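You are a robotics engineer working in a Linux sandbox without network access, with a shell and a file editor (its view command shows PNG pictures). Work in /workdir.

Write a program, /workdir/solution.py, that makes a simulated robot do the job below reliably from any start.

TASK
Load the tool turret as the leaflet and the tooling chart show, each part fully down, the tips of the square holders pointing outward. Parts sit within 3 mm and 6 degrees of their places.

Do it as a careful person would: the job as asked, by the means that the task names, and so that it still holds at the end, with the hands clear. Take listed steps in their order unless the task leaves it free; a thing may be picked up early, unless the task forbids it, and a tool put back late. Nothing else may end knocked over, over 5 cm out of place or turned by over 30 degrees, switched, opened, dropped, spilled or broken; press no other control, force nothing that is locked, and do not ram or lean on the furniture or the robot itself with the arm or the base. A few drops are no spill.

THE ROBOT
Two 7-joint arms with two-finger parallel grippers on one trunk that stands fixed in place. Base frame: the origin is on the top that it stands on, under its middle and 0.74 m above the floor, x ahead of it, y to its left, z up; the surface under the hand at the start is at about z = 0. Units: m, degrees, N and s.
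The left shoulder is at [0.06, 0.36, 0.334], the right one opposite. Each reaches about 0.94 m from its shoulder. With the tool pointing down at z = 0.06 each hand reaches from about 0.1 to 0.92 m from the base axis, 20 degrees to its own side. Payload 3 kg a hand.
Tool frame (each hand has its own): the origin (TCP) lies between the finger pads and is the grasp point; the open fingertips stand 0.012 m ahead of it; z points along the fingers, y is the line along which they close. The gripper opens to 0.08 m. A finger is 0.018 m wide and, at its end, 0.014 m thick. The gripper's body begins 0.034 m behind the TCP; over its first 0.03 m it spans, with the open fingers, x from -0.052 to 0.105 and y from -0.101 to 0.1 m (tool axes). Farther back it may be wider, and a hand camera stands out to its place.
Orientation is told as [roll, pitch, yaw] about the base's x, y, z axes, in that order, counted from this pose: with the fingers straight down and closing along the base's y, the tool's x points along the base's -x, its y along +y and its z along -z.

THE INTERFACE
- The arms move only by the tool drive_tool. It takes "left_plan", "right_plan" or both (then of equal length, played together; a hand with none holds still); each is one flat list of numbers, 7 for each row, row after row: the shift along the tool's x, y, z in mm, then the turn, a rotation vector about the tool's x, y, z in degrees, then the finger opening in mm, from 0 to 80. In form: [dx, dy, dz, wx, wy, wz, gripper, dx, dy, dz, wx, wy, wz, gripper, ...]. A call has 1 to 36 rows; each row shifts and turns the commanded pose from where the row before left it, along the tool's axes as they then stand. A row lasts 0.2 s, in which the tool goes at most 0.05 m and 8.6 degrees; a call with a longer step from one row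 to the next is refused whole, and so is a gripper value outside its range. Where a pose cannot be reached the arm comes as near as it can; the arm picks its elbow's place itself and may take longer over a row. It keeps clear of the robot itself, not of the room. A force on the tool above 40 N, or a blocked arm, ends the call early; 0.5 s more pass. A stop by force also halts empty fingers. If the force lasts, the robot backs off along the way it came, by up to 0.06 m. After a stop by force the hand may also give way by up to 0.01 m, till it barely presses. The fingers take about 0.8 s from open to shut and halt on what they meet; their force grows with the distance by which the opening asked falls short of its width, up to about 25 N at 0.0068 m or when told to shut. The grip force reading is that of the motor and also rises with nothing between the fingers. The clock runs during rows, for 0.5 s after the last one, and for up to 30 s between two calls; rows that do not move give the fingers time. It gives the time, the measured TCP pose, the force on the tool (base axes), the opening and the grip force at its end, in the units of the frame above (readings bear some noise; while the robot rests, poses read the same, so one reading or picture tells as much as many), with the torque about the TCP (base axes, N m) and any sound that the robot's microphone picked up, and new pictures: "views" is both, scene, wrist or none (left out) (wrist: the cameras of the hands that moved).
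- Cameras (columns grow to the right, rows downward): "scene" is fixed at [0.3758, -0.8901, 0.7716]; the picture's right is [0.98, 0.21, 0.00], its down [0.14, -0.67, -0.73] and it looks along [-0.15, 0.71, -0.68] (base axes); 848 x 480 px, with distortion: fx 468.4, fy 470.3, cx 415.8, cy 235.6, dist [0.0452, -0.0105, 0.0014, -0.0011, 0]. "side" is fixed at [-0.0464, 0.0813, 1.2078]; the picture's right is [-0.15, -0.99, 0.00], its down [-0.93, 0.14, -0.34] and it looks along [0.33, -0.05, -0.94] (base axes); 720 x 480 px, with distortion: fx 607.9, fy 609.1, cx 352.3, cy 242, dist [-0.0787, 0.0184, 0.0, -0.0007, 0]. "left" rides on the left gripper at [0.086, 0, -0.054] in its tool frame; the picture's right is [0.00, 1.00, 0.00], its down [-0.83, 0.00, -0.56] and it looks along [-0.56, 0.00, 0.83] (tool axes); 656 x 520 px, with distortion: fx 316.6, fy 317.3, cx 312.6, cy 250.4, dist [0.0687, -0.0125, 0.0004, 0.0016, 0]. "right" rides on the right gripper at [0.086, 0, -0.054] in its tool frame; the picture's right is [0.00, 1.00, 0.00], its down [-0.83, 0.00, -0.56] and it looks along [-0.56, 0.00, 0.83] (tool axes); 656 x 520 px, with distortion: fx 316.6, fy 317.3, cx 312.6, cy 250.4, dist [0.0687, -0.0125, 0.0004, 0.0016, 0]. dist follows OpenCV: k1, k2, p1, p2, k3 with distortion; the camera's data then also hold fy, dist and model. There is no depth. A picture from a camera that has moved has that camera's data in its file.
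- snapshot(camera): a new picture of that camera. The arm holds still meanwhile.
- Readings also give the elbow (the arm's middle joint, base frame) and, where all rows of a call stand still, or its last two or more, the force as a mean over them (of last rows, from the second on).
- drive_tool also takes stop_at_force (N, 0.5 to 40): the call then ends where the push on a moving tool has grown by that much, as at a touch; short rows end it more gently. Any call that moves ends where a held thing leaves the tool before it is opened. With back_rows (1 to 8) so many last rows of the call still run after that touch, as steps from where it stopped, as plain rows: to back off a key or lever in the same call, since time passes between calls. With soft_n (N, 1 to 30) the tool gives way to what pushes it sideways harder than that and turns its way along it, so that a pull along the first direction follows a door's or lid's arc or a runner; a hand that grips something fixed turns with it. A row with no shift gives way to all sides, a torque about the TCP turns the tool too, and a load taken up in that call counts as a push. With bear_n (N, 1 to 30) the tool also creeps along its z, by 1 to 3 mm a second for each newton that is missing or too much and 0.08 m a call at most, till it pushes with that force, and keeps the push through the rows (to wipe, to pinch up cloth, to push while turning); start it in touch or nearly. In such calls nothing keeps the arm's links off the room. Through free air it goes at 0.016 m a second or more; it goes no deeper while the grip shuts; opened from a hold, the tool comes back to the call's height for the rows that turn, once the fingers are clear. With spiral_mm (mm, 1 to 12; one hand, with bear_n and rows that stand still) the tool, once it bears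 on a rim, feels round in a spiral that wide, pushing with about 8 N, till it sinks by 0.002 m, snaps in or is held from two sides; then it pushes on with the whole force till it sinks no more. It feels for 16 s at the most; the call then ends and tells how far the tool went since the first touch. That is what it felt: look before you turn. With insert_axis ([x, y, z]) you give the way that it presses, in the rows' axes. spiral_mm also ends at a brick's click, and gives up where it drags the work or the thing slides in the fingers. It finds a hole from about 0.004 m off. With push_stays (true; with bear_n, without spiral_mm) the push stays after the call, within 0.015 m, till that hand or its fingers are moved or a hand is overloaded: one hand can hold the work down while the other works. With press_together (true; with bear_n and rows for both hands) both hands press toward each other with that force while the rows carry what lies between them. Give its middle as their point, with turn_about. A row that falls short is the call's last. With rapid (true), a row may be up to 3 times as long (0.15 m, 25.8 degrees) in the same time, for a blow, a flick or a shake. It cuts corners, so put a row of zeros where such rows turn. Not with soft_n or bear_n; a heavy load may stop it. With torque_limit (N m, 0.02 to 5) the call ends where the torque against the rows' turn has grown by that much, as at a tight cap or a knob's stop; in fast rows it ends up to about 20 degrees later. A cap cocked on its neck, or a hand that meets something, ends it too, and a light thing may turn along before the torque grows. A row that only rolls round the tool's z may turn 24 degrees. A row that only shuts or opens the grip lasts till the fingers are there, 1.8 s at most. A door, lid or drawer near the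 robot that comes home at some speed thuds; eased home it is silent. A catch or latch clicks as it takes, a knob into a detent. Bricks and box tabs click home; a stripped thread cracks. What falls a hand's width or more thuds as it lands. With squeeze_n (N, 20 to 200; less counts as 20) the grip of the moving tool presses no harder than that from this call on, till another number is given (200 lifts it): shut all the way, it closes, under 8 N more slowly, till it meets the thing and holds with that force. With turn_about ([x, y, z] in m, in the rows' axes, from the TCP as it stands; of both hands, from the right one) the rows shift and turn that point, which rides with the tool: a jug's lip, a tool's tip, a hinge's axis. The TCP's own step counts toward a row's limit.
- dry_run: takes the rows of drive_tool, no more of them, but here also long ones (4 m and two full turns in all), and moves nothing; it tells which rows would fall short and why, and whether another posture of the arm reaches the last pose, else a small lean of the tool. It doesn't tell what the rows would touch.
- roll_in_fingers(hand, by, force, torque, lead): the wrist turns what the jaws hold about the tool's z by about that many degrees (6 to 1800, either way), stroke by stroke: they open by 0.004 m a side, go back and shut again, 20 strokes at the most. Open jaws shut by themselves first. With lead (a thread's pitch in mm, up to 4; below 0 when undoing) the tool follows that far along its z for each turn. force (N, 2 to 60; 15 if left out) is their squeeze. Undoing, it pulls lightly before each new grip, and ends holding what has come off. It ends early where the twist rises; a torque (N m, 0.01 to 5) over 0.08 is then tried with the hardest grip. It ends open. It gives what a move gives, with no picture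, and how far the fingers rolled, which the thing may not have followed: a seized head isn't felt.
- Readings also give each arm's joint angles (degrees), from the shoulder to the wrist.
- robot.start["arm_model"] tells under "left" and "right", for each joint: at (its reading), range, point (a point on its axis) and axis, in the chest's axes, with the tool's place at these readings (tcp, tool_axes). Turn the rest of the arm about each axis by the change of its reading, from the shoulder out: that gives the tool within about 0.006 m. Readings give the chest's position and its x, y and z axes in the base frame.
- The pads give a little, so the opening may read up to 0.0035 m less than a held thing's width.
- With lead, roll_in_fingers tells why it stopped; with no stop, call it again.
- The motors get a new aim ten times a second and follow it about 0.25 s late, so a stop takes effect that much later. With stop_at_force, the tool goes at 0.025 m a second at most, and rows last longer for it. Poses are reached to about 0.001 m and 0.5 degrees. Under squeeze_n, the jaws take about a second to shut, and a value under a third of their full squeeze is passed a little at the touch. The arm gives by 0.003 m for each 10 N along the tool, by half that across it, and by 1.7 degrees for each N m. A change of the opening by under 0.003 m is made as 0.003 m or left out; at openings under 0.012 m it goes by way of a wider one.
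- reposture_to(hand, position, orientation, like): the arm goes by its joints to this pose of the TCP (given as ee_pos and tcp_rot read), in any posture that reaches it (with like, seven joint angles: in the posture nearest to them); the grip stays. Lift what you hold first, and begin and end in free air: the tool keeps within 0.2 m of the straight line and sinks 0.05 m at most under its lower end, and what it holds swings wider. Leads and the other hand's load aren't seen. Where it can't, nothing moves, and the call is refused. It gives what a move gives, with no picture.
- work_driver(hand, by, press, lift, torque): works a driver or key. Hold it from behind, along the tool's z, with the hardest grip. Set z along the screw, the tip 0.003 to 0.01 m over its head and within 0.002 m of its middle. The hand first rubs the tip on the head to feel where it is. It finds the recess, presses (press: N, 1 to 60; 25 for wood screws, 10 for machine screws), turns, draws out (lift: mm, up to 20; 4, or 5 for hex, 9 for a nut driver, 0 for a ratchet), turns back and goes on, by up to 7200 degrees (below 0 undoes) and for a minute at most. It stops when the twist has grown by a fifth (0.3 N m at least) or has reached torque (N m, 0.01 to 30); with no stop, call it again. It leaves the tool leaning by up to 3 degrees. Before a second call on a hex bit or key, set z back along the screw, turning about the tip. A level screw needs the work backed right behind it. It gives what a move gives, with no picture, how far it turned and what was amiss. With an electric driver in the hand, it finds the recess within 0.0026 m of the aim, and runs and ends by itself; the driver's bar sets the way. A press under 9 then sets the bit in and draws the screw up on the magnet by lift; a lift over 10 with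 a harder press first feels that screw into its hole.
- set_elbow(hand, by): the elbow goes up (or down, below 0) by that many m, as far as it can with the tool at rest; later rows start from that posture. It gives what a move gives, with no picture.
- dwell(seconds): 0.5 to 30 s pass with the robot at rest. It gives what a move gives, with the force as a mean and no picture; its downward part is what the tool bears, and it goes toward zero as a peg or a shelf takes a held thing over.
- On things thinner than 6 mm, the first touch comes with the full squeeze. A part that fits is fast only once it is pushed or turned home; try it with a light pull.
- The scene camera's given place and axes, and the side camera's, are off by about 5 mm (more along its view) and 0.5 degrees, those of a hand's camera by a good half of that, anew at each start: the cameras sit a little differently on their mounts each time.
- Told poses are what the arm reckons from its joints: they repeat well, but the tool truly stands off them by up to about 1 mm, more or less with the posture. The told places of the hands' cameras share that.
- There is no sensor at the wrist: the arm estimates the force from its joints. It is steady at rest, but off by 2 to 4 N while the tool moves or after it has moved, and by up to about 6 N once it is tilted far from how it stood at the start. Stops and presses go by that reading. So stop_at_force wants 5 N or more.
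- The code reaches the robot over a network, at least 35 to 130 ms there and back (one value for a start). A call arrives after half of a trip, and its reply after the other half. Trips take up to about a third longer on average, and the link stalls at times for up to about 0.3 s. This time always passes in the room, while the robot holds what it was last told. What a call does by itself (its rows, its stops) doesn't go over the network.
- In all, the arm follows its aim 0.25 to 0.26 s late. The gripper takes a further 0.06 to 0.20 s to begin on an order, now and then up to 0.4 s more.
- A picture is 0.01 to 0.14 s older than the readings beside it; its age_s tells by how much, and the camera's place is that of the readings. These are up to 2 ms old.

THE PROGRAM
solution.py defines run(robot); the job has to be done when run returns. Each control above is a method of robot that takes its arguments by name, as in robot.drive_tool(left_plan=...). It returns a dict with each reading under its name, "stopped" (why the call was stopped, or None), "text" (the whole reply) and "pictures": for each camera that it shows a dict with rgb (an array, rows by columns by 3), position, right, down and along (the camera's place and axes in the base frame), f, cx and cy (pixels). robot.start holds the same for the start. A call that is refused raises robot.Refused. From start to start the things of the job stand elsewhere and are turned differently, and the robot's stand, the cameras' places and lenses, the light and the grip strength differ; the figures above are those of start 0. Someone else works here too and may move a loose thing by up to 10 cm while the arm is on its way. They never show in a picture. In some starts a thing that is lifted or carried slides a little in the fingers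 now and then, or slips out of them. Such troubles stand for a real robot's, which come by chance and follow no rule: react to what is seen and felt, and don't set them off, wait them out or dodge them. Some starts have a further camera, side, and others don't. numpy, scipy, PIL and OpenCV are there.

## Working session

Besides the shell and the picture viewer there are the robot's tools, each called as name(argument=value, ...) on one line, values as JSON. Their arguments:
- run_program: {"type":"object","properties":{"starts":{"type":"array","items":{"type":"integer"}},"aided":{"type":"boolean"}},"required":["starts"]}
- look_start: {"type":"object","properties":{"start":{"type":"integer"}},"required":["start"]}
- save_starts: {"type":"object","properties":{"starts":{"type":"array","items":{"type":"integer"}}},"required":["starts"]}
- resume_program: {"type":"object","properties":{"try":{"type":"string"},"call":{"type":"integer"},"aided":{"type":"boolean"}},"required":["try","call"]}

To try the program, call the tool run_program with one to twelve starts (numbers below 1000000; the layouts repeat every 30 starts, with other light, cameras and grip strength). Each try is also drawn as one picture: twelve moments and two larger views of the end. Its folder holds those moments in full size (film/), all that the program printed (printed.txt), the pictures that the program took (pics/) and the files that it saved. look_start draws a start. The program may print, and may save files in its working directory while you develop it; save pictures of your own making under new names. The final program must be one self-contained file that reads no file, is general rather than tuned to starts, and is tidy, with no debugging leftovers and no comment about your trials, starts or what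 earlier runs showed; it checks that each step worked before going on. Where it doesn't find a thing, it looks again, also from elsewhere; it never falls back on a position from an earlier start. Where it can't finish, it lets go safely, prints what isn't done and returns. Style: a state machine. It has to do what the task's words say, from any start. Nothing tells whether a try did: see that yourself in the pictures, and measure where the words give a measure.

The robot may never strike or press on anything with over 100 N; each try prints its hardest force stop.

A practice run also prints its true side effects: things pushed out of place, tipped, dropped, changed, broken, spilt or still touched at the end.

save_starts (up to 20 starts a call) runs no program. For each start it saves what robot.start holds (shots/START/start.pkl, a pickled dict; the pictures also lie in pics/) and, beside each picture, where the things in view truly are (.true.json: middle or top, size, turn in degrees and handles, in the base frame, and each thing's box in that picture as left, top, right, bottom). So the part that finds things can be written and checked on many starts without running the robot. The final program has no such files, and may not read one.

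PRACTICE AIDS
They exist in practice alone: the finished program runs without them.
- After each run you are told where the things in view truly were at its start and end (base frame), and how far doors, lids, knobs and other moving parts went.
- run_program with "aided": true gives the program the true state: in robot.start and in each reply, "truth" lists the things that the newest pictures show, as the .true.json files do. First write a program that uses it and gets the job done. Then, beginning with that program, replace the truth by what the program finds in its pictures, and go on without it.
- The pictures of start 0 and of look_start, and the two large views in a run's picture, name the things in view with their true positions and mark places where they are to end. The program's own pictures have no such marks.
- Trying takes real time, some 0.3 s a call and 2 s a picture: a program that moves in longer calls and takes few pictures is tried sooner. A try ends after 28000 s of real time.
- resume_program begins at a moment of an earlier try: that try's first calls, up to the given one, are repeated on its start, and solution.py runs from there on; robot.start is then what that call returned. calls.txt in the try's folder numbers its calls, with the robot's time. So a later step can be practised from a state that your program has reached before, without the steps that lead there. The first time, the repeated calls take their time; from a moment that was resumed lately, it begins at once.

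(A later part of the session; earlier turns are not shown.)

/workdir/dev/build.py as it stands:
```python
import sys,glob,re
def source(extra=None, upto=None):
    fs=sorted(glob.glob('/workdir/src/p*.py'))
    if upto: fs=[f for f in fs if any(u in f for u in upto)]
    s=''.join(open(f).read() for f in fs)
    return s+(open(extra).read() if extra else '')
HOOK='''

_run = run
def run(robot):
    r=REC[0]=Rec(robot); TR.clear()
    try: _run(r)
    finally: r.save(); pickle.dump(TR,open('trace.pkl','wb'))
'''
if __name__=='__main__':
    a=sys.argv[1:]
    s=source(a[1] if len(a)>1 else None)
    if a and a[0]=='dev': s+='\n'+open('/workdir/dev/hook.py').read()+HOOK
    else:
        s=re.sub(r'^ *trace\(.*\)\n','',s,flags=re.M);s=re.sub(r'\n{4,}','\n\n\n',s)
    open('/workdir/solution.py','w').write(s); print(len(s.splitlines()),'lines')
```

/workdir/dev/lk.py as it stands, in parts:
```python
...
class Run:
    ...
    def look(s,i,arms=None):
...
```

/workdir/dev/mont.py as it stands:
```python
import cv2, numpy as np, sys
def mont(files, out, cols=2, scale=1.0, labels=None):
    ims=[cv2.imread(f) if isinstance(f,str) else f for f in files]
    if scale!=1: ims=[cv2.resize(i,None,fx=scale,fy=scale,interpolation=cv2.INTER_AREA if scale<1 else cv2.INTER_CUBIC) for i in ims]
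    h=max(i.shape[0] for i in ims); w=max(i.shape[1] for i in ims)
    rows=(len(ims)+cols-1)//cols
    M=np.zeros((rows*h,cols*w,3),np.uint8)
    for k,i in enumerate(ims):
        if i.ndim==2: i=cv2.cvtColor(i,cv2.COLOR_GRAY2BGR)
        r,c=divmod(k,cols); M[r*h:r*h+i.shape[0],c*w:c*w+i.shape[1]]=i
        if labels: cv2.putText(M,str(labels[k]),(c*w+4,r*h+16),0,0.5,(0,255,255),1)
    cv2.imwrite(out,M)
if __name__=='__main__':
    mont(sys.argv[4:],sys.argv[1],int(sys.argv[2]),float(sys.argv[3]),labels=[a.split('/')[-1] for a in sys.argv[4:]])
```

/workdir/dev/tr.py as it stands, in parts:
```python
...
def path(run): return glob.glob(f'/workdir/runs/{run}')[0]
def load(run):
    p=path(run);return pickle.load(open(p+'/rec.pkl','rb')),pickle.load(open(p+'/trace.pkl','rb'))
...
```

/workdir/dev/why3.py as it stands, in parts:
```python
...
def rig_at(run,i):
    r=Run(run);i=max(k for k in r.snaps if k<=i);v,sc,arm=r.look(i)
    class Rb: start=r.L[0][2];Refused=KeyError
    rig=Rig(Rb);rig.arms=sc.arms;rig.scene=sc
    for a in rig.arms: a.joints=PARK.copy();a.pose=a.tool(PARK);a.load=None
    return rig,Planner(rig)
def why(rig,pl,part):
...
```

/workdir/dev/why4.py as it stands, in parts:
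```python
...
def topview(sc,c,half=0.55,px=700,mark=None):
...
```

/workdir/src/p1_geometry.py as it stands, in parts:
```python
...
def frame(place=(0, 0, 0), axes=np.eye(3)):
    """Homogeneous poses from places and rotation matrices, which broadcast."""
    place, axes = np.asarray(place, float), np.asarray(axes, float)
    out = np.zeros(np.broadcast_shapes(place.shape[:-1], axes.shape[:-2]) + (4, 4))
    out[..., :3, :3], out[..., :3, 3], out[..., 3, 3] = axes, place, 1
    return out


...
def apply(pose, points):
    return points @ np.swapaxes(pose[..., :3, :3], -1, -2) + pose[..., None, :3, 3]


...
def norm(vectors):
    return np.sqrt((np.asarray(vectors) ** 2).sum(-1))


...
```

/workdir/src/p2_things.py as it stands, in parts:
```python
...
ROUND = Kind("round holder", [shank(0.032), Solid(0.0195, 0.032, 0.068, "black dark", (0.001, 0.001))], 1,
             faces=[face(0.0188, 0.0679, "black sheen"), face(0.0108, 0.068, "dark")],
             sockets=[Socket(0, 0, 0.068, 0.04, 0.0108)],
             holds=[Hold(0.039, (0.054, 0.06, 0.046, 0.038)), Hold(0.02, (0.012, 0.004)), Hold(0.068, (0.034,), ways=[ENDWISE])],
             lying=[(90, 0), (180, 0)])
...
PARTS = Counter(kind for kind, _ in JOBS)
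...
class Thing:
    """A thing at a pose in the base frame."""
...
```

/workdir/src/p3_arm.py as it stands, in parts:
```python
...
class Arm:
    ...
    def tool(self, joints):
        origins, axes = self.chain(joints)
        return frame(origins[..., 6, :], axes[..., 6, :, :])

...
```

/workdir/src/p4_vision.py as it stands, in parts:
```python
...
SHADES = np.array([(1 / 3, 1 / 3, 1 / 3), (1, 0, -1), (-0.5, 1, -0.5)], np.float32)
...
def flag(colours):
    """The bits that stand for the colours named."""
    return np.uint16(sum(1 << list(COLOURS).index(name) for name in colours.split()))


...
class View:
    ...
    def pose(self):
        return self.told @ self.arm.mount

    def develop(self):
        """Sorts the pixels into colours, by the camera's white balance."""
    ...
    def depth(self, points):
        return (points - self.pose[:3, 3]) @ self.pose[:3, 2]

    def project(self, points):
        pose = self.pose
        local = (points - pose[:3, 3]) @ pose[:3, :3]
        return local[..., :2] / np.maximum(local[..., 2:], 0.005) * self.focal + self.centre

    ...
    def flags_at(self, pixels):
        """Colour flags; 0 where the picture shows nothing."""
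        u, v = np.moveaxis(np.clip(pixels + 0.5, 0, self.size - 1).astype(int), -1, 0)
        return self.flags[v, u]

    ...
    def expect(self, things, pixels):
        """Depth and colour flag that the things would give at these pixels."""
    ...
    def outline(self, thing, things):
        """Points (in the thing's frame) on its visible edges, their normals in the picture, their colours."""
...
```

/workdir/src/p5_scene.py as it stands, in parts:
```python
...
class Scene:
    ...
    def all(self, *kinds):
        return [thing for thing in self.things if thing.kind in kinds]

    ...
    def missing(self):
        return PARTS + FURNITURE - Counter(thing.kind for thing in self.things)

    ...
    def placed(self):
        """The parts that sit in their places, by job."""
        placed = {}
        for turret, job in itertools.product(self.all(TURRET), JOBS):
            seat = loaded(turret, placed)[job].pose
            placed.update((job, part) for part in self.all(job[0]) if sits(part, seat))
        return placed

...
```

```bash
cd /workdir/dev; export OMP_NUM_THREADS=1 OPENBLAS_NUM_THREADS=1; cat > /tmp/q.py <<'E'
import sys;sys.path.insert(0,'/workdir/dev')
from why4 import *
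rig,pl=rig_at('022_start143',807);sc=rig.scene
print({k.name:n for k,n in sc.missing().items()})
for p in sc.all(ROUND):
    if p not in sc.placed().values(): why(rig,pl,p);part=p
cv2.imwrite('/workdir/view/a.png',topview(sc,(0.2,-0.15),half=0.35,mark=part))
E
python /tmp/q.py; python tr.py 022_start143 0 182 -l | grep -E "round|REV" | cut -c1-200; python p1.py 23
```

```text
{}
round holder [ 159.09 -107.5    34.1 ] [0. 0. 1.] [('turret', array([290.,  -0.,  33.])), ('holder stand', array([ 245., -276.,   19.])), ('square holder', array([204.,  -0.,  56.])), ('round holder', array([ 159., -108.,   34.])), ('red stopper', array([229.,  61.,  58.])), ('round holder', array([229., -61.,  58.])), ('round holder', array([350., -61.,  58.])), ('red stopper', array([290., -86.,  58.]))] effort 2.187240350897171
   left 0 1.8 11.6 round holder 68.0 37 0.14 0.039 [   9.   47.   62.  135.  -69.   44. -165.]
   left 15 1.8 12.5 round holder 22.0 9 0.08 0.039 [  77.   24.    2.  131.  -13.   39. -198.]
   left 30 1.7 9.6 round holder 8.0 31 0.08 0.039 [  23.   60.   66.  118.  -68.   87. -176.]
   left 45 1.6 7.3 round holder 6.3 8 0.07 0.039 [-19. -91. 105. 116.  51.  78.  97.]
   left 60 1.5 -3.3 arm's foot -2.9 30 0.08 0.039 [-24. -69. 120. 120.  11.  58. -64.]
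   right 0 1.5 0.2 round holder 4.0 3 0.15 0.039 [ -51.   93.   68.  168. -112.   88.   91.]
   right 15 1.8 13.8 round holder 62.1 12 0.16 0.039 [ -71.   -9.  152.  161.  152.    4. -142.]
   right 30 1.6 8.9 holder stand 26.2 4 0.17 0.039 [  95.    3.  -25.  168.  154.   22. -170.]
   right 45 1.4 7.4 round holder 3.1 13 0.15 0.039 [  -7.  -57.  110.  157. -129.  -10. -131.]
   right 60 1.3 7.5 round holder 8.0 6 0.13 0.039 [   6.   81.   69.  164. -116.  135.   -9.]
round holder [ 158.89 -107.99   34.1 ] [0. 0. 1.] [('turret', array([290.,  -0.,  33.])), ('holder stand', array([ 245., -276.,   19.])), ('square holder', array([204.,  -0.,  56.])), ('round holder', array([ 159., -108.,   34.])), ('red stopper', array([229.,  61.,  58.])), ('round holder', array([229., -61.,  58.])), ('round holder', array([350., -61.,  58.])), ('red stopper', array([290., -86.,  58.]))] effort 2.187372038393936
   left 0 1.8 7.1 round holder 68.0 35 0.11 0.039 [   2.   62.   71.  134.  -81.   57. -170.]
   left 15 1.8 12.7 round holder 40.5 34 0.09 0.039 [  10.   65.   72.  126.  -75.   76. -170.]
   left 30 1.7 2.8 round holder 3.7 17 0.09 0.039 [  53.   35.   31.  119.  -38.   63. -187.]
   left 45 1.5 6.2 arm's foot 22.9 10 0.07 0.039 [-16. -89. 107. 120.  51.  69.  91.]
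   left 60 1.4 -3.4 turret 38.0 11 0.06 0.039 [ 20.  88.  73.  87. -42. 113.  52.]
   right 0 1.5 1.0 round holder 3.9 3 0.15 0.039 [ -51.   93.   68.  169. -112.   88.   86.]
   right 15 1.7 1.6 round holder 56.1 5 0.15 0.039 [ 68.   3.   1. 168.  -6.  24.  -3.]
   right 30 1.3 10.3 square holder 3.0 6 0.19 0.039 [ -21.  -42.  105.  156. -129.  -14. -142.]
   right 45 1.4 7.9 round holder 2.4 13 0.17 0.039 [  -7.  -52.  112.  158. -138.   -4. -126.]
   right 60 1.4 7.9 round holder 3.7 7 0.12 0.039 [  13.  -84.  114.  158. -110.  -22.   47.]
38 lead round holder [366. 172.  34.] 0 [0.62 0.8  0.71]
38 lead round holder [359. 169.  20.] 90 [0.35 0.79 0.2 ]
38 lead round holder [372. 180.  34.] 180 [0.47 0.72 0.34]
38 lead round holder [276. 528.  34.] 0 [0.46 0.75 0.75]
38 lead round holder [ 159. -108.   34.] 0 [0.43 0.68 0.65]
38 lead round holder [ 153. -115.   34.] 180 [0.22 0.54 0.28]
38 lead round holder [  -8. -210.   20.] 90 [0.15 0.64 0.16]
38 lead round holder [ -15. -187.   34.] 180 [0.23 0.6  0.2 ]
38 lead round holder [ 396. -278.   34.] 180 [0.24 0.47 0.17]
38 lead round holder [86. 92. 34.] 180 [0.33 0.52 0.18]
38 lead round holder [ -14. -185.   34.] 180 [0.2  0.59 0.23]
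38 lead round holder [452.  67.  20.] 90 [0.19 0.91 0.13]
38 settle round holder [366. 173.  33.] 2 [0.62 0.8  0.71] [0.66 0.82 0.74]
38 settle round holder [276. 528.  34.] 0 [0.46 0.75 0.75] [0.47 0.76 0.75]
38 settle round holder [ 159. -108.   34.] 0 [0.43 0.68 0.65] [0.43 0.68 0.65]
55 --REVIEW cpu 63 real 231
64 socket round holder [ 283. -314.   40.] 0 [0. 0. 0.]
64 socket round holder [ 207. -314.   40.] 0 [0. 0. 0.]
64 socket round holder [282. 313.  40.] 0 [0. 0. 0.]
64 socket round holder [207. 313.  40.] 0 [0.   0.   0.01]
64 socket round holder [ 214. -387.   38.] 0 [0. 0. 0.]
64 socket round holder [ 324. -393.   38.] 0 [0. 0. 0.]
64 socket round holder [271. 418.  38.] 0 [0. 0. 0.]
64 socket round holder [276. 528.  74.] 0 [0. 0. 0.]
64 lead round holder [  -3. -193.   34.] 0 [0.44 0.84 0.19]
64 lead round holder [ -35. -191.   20.] 90 [0.42 0.81 0.25]
64 lead round holder [ -57. -204.   34.] 180 [0. 0. 0.]
64 lead round holder [287. 335.  20.] 90 [0. 0. 0.]
64 lead round holder [  -4. -195.   34.] 0 [0.48 0.87 0.15]
64 lead round holder [ -35. -194.   20.] 90 [0.45 0.79 0.3 ]
64 lead round holder [ -51. -196.   34.] 180 [0.38 0.62 0.28]
145 --REVIEW cpu 90 real 405
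182 confirm round holder [-0.38  0.37  0.11] moved [-5.3 -0.6  0. ] err[-40.5 -11.  -14.5] tilt 90.0/0
182 socket round holder [364. 171.  74.] 0 [-0.45  0.45  0.18]
182 lead round holder [ 159. -108.   34.] 0 [0.46 0.69 0.69]
182 lead round holder [ 553. -255.   20.] 90 [0.14 0.81 0.15]
182 settle round holder [ 159. -108.   34.] 1 [0.47 0.7  0.68] [0.48 0.71 0.69]
23 86s 223 squ squ redR45/45:6.4 [red>180] [red>90] red rou rou rou !no free way for the left arm rou sle sle sto bor rea twi
```

View /workdir/view/a.png

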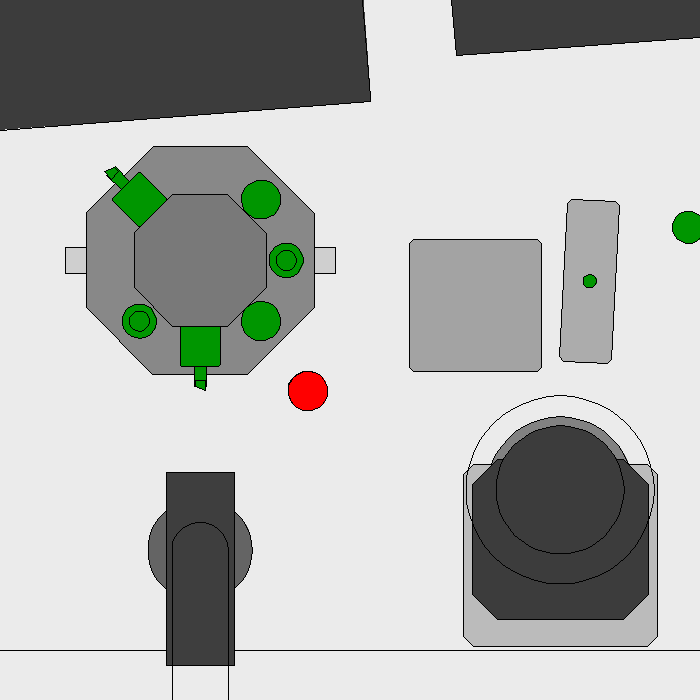

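```bash
cd /workdir/dev; export OMP_NUM_THREADS=1 OPENBLAS_NUM_THREADS=1; cat > crops.py <<'E'
"""crops of a place in all views of a run that see it: crops.py RUN from to x y z [half]"""
from lk import *
a=sys.argv;r=Run(a[1]);P=np.array(a[4:7],float);half=float(a[7]) if len(a)>7 else 0.09;ims=[]
for i in r.snaps:
    if not int(a[2])<=i<=int(a[3]): continue
    v,sc,arm=r.look(i);u=v.project(P)
    if v.depth(P)<0.04 or (u<0).any() or (u>v.size).any() or norm(v.pose[:3,3]-P)>0.6: continue
    s=half*v.focal[0]/v.depth(P);M=np.array([[150/s,0,150-u[0]*150/s],[0,150/s,150-u[1]*150/s]])
    im=v.rgb[:,:,::-1].copy();im[~v.open]=im[~v.open]*0.5+(0,0,60)
    im=cv2.warpAffine(im,M,(300,300),flags=cv2.INTER_CUBIC)
    if '-d' in a:
      th=sc.things+([Thing(arm.load.kind,v.tool@arm.load.pose)] if arm.load else [])
      for t in th:
        if t.kind in PARTS and v.flags is not None and norm(t.middle-P)<0.15:
            for x,y in (v.project(apply(t.pose,v.outline(t,th)[0]))@M[:,:2]+M[:,2]).astype(int):
                if 0<=x<300 and 0<=y<300: im[y,x]=(0,255,0)
    cv2.putText(im,f'{i} {arm.name} {norm(v.pose[:3,3]-P):.2f}',(2,14),0,0.45,(0,255,255));ims.append(im)
print(len(ims));mont(ims[:18],'/workdir/view/a.png',6)
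E
python crops.py 022_start143 0 182 0.003 -0.185 0.04 0.12
```

```text
16
```

View /workdir/view/a.png

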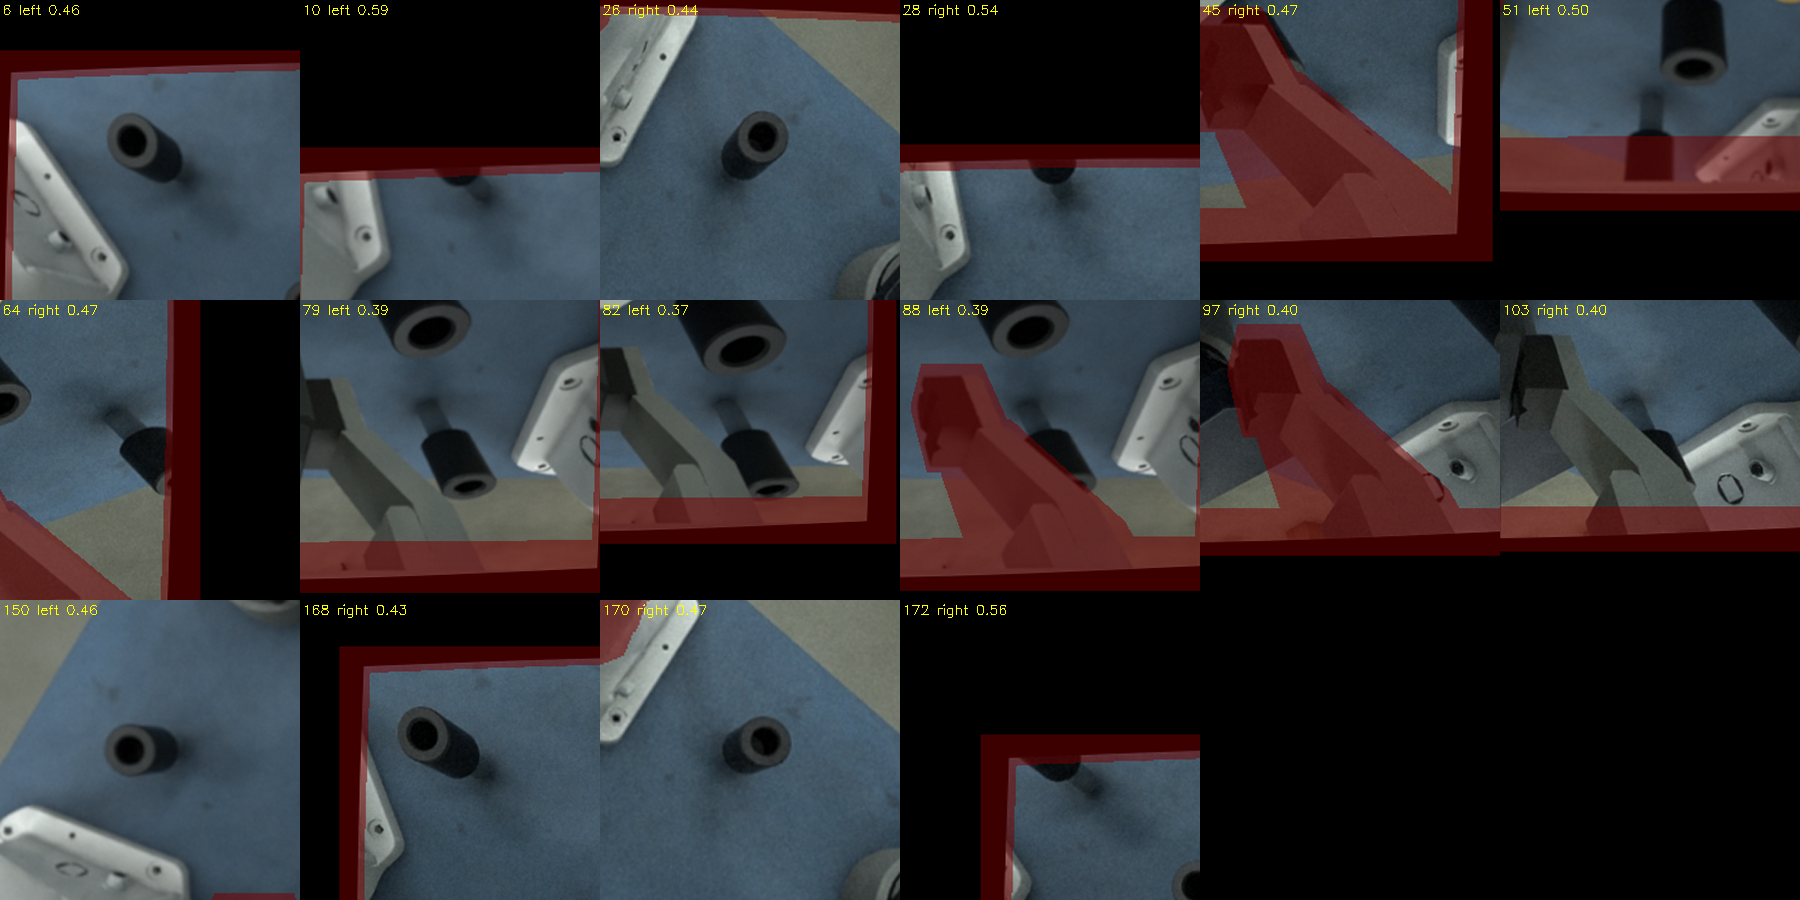

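```bash
cd /workdir/dev; export OMP_NUM_THREADS=1 OPENBLAS_NUM_THREADS=1; cat > /tmp/q.py <<'E'
import sys;sys.path.insert(0,'/workdir/dev')
from lk import *
r=Run('022_start143');th=Thing(ROUND,frame((0.003,-0.185,0)))
v0,sc0,_=r.look(150);W={'left':None,'right':None}
for i in (150,168): v,_,arm=r.look(i);W[arm.name]=(arm.white,arm.mount)
ims=[]
for i in (6,26,150,168,170,64):
    v,sc,arm=r.look(i);arm.white,arm.mount=W[arm.name];v.develop()
    image=cv2.GaussianBlur(v.rgb.astype(np.float32),(0,0),0.7)/arm.white.astype(np.float32);sh=np.log(cv2.GaussianBlur(image,(0,0),0.7)+0.04)@SHADES.T
    u=v.project(th.middle);px=(np.mgrid[-30:30,-30:30].reshape(2,-1).T+u).astype(int);px=px[v.flags_at(px)>0]
    d,f=v.expect([th],px)
    for name,m in(('side',f==flag('black dark')),('top',f==flag('black sheen')),('bg',np.isinf(d))):
        S=sh[px[m,1],px[m,0]];F=v.flags_at(px[m])
        if len(S): print(i,name,len(S),np.percentile(S[:,0],(5,50,95)),np.percentile(S[:,1],(5,50,95)),'black %.2f dark %.2f bench %.2f'%tuple((F&flag(c)>0).mean() for c in('black','dark','bench')))
    if i==168: print(sc.bench.kind.vertices.min(0),sc.bench.kind.vertices.max(0))
E
python /tmp/q.py
```

```text
6 side 793 [-1.39 -1.09 -0.15] [-0.41 -0.34 -0.16] black 0.07 dark 0.31 bench 0.66
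6 top 625 [-0.54 -0.07  0.07] [-0.11 -0.    0.01] black 0.23 dark 0.00 bench 0.00
6 bg 1705 [-0.36  0.12  0.3 ] [-0.34 -0.31 -0.27] black 0.00 dark 0.00 bench 1.00
26 side 590 [-1.49 -1.03 -0.04] [-0.44 -0.33 -0.11] black 0.10 dark 0.26 bench 0.64
26 top 625 [-0.76 -0.23 -0.12] [-0.2  -0.01  0.01] black 0.42 dark 0.02 bench 0.04
26 bg 2016 [-0.36  0.09  0.21] [-0.35 -0.31 -0.26] black 0.00 dark 0.00 bench 0.99
150 side 492 [-1.28 -0.92 -0.05] [-0.41 -0.35 -0.16] black 0.08 dark 0.20 bench 0.87
150 top 529 [-0.51 -0.11  0.04] [-0.15 -0.01  0.  ] black 0.23 dark 0.00 bench 0.00
150 bg 2266 [-0.25  0.12  0.32] [-0.35 -0.31 -0.28] black 0.00 dark 0.00 bench 1.00
168 side 1153 [-1.6  -1.34 -0.29] [-0.49 -0.37 -0.19] black 0.07 dark 0.28 bench 0.40
168 top 507 [-0.75 -0.26 -0.16] [-0.06  0.    0.03] black 0.54 dark 0.00 bench 0.00
168 bg 1393 [-0.4   0.08  0.2 ] [-0.34 -0.3  -0.26] black 0.00 dark 0.00 bench 1.00
[-0.1  -0.68 -0.  ] [0.71 0.68 0.  ]
170 side 386 [-1.3  -0.9  -0.01] [-0.42 -0.31 -0.12] black 0.12 dark 0.25 bench 0.80
170 top 442 [-0.73 -0.28 -0.13] [-0.22 -0.02  0.02] black 0.57 dark 0.02 bench 0.06
170 bg 2526 [-0.25  0.12  0.24] [-0.36 -0.32 -0.27] black 0.00 dark 0.00 bench 1.00
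64 side 1195 [-1.59 -1.39  0.09] [-0.47 -0.31 -0.18] black 0.10 dark 0.55 bench 0.29
64 top 44 [-0.85 -0.23  0.07] [-0.08  0.02  0.03] black 0.48 dark 0.00 bench 0.00
64 bg 1115 [-0.27  0.28  0.39] [-0.37 -0.29 -0.22] black 0.00 dark 0.00 bench 0.97
```

```bash
cd /workdir/dev; cat v1.py data.py all.sh; ls ../runs/008_start1 | head; du -sh ../runs; df -h /workdir | tail -1
```

```text
import sys,time;sys.path.insert(0,'/workdir/dev')
from build import source
from data import *
from mont import mont
VERB=False
LOG=[]
def trace(*a):
    a=[(x.kind.name,x.middle,round(float(x.axis[2]),2)) if isinstance(x,Thing) else np.array(x)*(1e4,1,1,1) if isinstance(x,Verdict) else x for x in a];LOG.append(a)
    if VERB: print(*a)
exec(compile(source(),'sol','exec'))
np.set_printoptions(precision=3,suppress=True,linewidth=190)
NM={'round tool holder':ROUND,'square tool holder':SQUARE,'blanking stopper':STOPPER,'reducing sleeve':SLEEVE,'stock stop':STOP,'holder stand':HOLDER_STAND,'twist drill':DRILL,'reamer':REAMER,'boring bar':BORING_BAR,'leaflet':LEAFLET,'tooling chart':CHART,'tool stand':TOOL_STAND}
def views_of(run):
    st,V,T=load(run);arms=[Arm(h,st) for h in('left','right')];out=[]
    for h,p,rd,_ in V:
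        for a in arms: a.read(rd)
        i=int(h=='right');out.append(View(arms[i],arms[1-i],p))
    return arms,out,T
def draw(view,things,z=1):
    im=cv2.resize(view.rgb[:,:,::-1],None,fx=z,fy=z,interpolation=cv2.INTER_CUBIC);im=np.ascontiguousarray(im);im[cv2.resize(view.open*1,None,fx=z,fy=z,interpolation=0)==0]//=2
    for t in things:
        p,n,c=view.outline(t,things)
        for u,v in ((view.project(apply(t.pose,p))+0.5)*z).astype(int): im[v,u]=(0,255,0) if t.kind in PARTS else (255,0,255)
    return im
def compare(sc,T,show=False):
    bad=[];E=[]
    for t in T:
        k=NM.get(t['name'])
        if not k: continue
        c=np.array(t['centre']);L=sc.all(k)
        if not L: bad.append(('missing',k.name,c));continue
        def mid(th): return th.middle if k in BOARDS else apply(th.pose,((k.vertices.min(0)+k.vertices.max(0))/2)[None])[0]
        th=min(L,key=lambda th:norm(mid(th)-c));e=(mid(th)-c)*1000;tilt=np.degrees(np.arccos(np.clip(th.axis[2],-1,1)))
        yaw=np.degrees(np.arctan2(th.pose[1,0],th.pose[0,0]));dy=0
        if k is SQUARE and t['tilt']<3: dy=(yaw-t['yaw']+180)%360-180
        if k in FURNITURE: m={HOLDER_STAND:90,TOOL_STAND:180}.get(k,360);dy=(yaw-t['yaw']-90+m/2)%m-m/2
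        if k in PARTS: E.append(norm(e))
        if show or norm(e)>(2.5 if k not in(LEAFLET,CHART) else 6) or abs(tilt-t['tilt'])>4 or abs(dy)>3: bad.append((k.name,c,'err',np.round(e,1),'tilt',round(tilt),t['tilt'],'dyaw',round(dy,1)))
    print('median err %.1f'%np.median(E),{k.name:n for k,n in sc.missing().items()})
    for b in bad: print('    ',*b)
def survey(run):
    t0=time.time();arms,V,T=views_of(run);sc=Scene(arms);sc.balance(V);t1=time.time();sc.find_bench(V)
    sc.search_furniture(V);sc.calibrate(V);sc.prop_boards(V);t2=time.time();sc.search_parts(V);t3=time.time()
    print(run,'t %.1f %.1f %.1f'%(t1-t0,t2-t1,t3-t2),'turret',*[(t.pose[:2,3],round(float(np.degrees(np.arctan2(t.pose[1,0],t.pose[0,0]))),1)) for t in sc.all(TURRET)],end=' ')
    return sc,V,T
if __name__=='__main__':
    VERB=len(sys.argv)==2
    for run in sys.argv[1:] or SURV:
        sc,V,T=survey(run);compare(sc,T)
        pickle.dump(([(t.kind.name,t.pose) for t in sc.things],sc.bench.kind.vertices,T,list(LOG)),open(f'/workdir/dev/scenes/{int(run.split("start")[1])%30}.pkl','wb'))
        LOG.clear()
        if VERB: mont([draw(V[i],sc.things) for i in (1,2,3,10,11,12)],'/workdir/view/a.png',3)
"""Load recorded runs as lists of (hand, picture, readings)."""
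import pickle,glob,json,os,cv2,numpy as np
def load(run):
    run=run if run.startswith('/') else '/workdir/runs/'+run
    L=pickle.load(open(run+'/rec.pkl','rb'))
    files=[f for f in sorted(glob.glob(run+'/pics/*.png'),key=lambda f:int(os.path.basename(f).split('_')[0])) if not os.path.basename(f).startswith('000_')]
    out=[];last=L[0][2];truth={};k=0
    def note(r):
        for t in r.get('truth') or []: truth[(t['name'],tuple(np.round(t['centre'],2)))]=t
    note(last)
    for n,kw,r,t,dt in L[1:]:
        if isinstance(r,str): continue
        if n=='snapshot':
            h=kw['camera'];p=dict(r['pictures'][h]);p['rgb']=cv2.imread(files[k])[:,:,::-1].copy();k+=1
            out.append((h,p,last,r.get('truth')));note(r)
        else: last=r
    return L[0][2],out,list(truth.values())
SURV=[os.path.basename(f) for p in ('008','009','010') for f in sorted(glob.glob(f'/workdir/runs/{p}_*'))]
#!/bin/bash
# run a script over all surveys on two processes
cd /workdir/dev; export OMP_NUM_THREADS=1 OPENBLAS_NUM_THREADS=1
R=($(python -c "from data import SURV;print(*SURV)")); n=$(( ${#R[@]} / 2 ))
python $1 ${R[@]:0:$n} > /tmp/a.txt 2>&1 & python $1 ${R[@]:$n} > /tmp/b.txt 2>&1; wait; cat /tmp/a.txt /tmp/b.txt
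calls.txt
film
film.png
pics
printed.txt
rec.pkl
solution.py
2.7G	../runs
/dev/vda        252G  4.3G   77G   6% /
```

```bash
cd /workdir/dev; export OMP_NUM_THREADS=1 OPENBLAS_NUM_THREADS=1; python lk.py 022_start143 221 231 234 338 341 362 492 495
```

```text
(no output)
```

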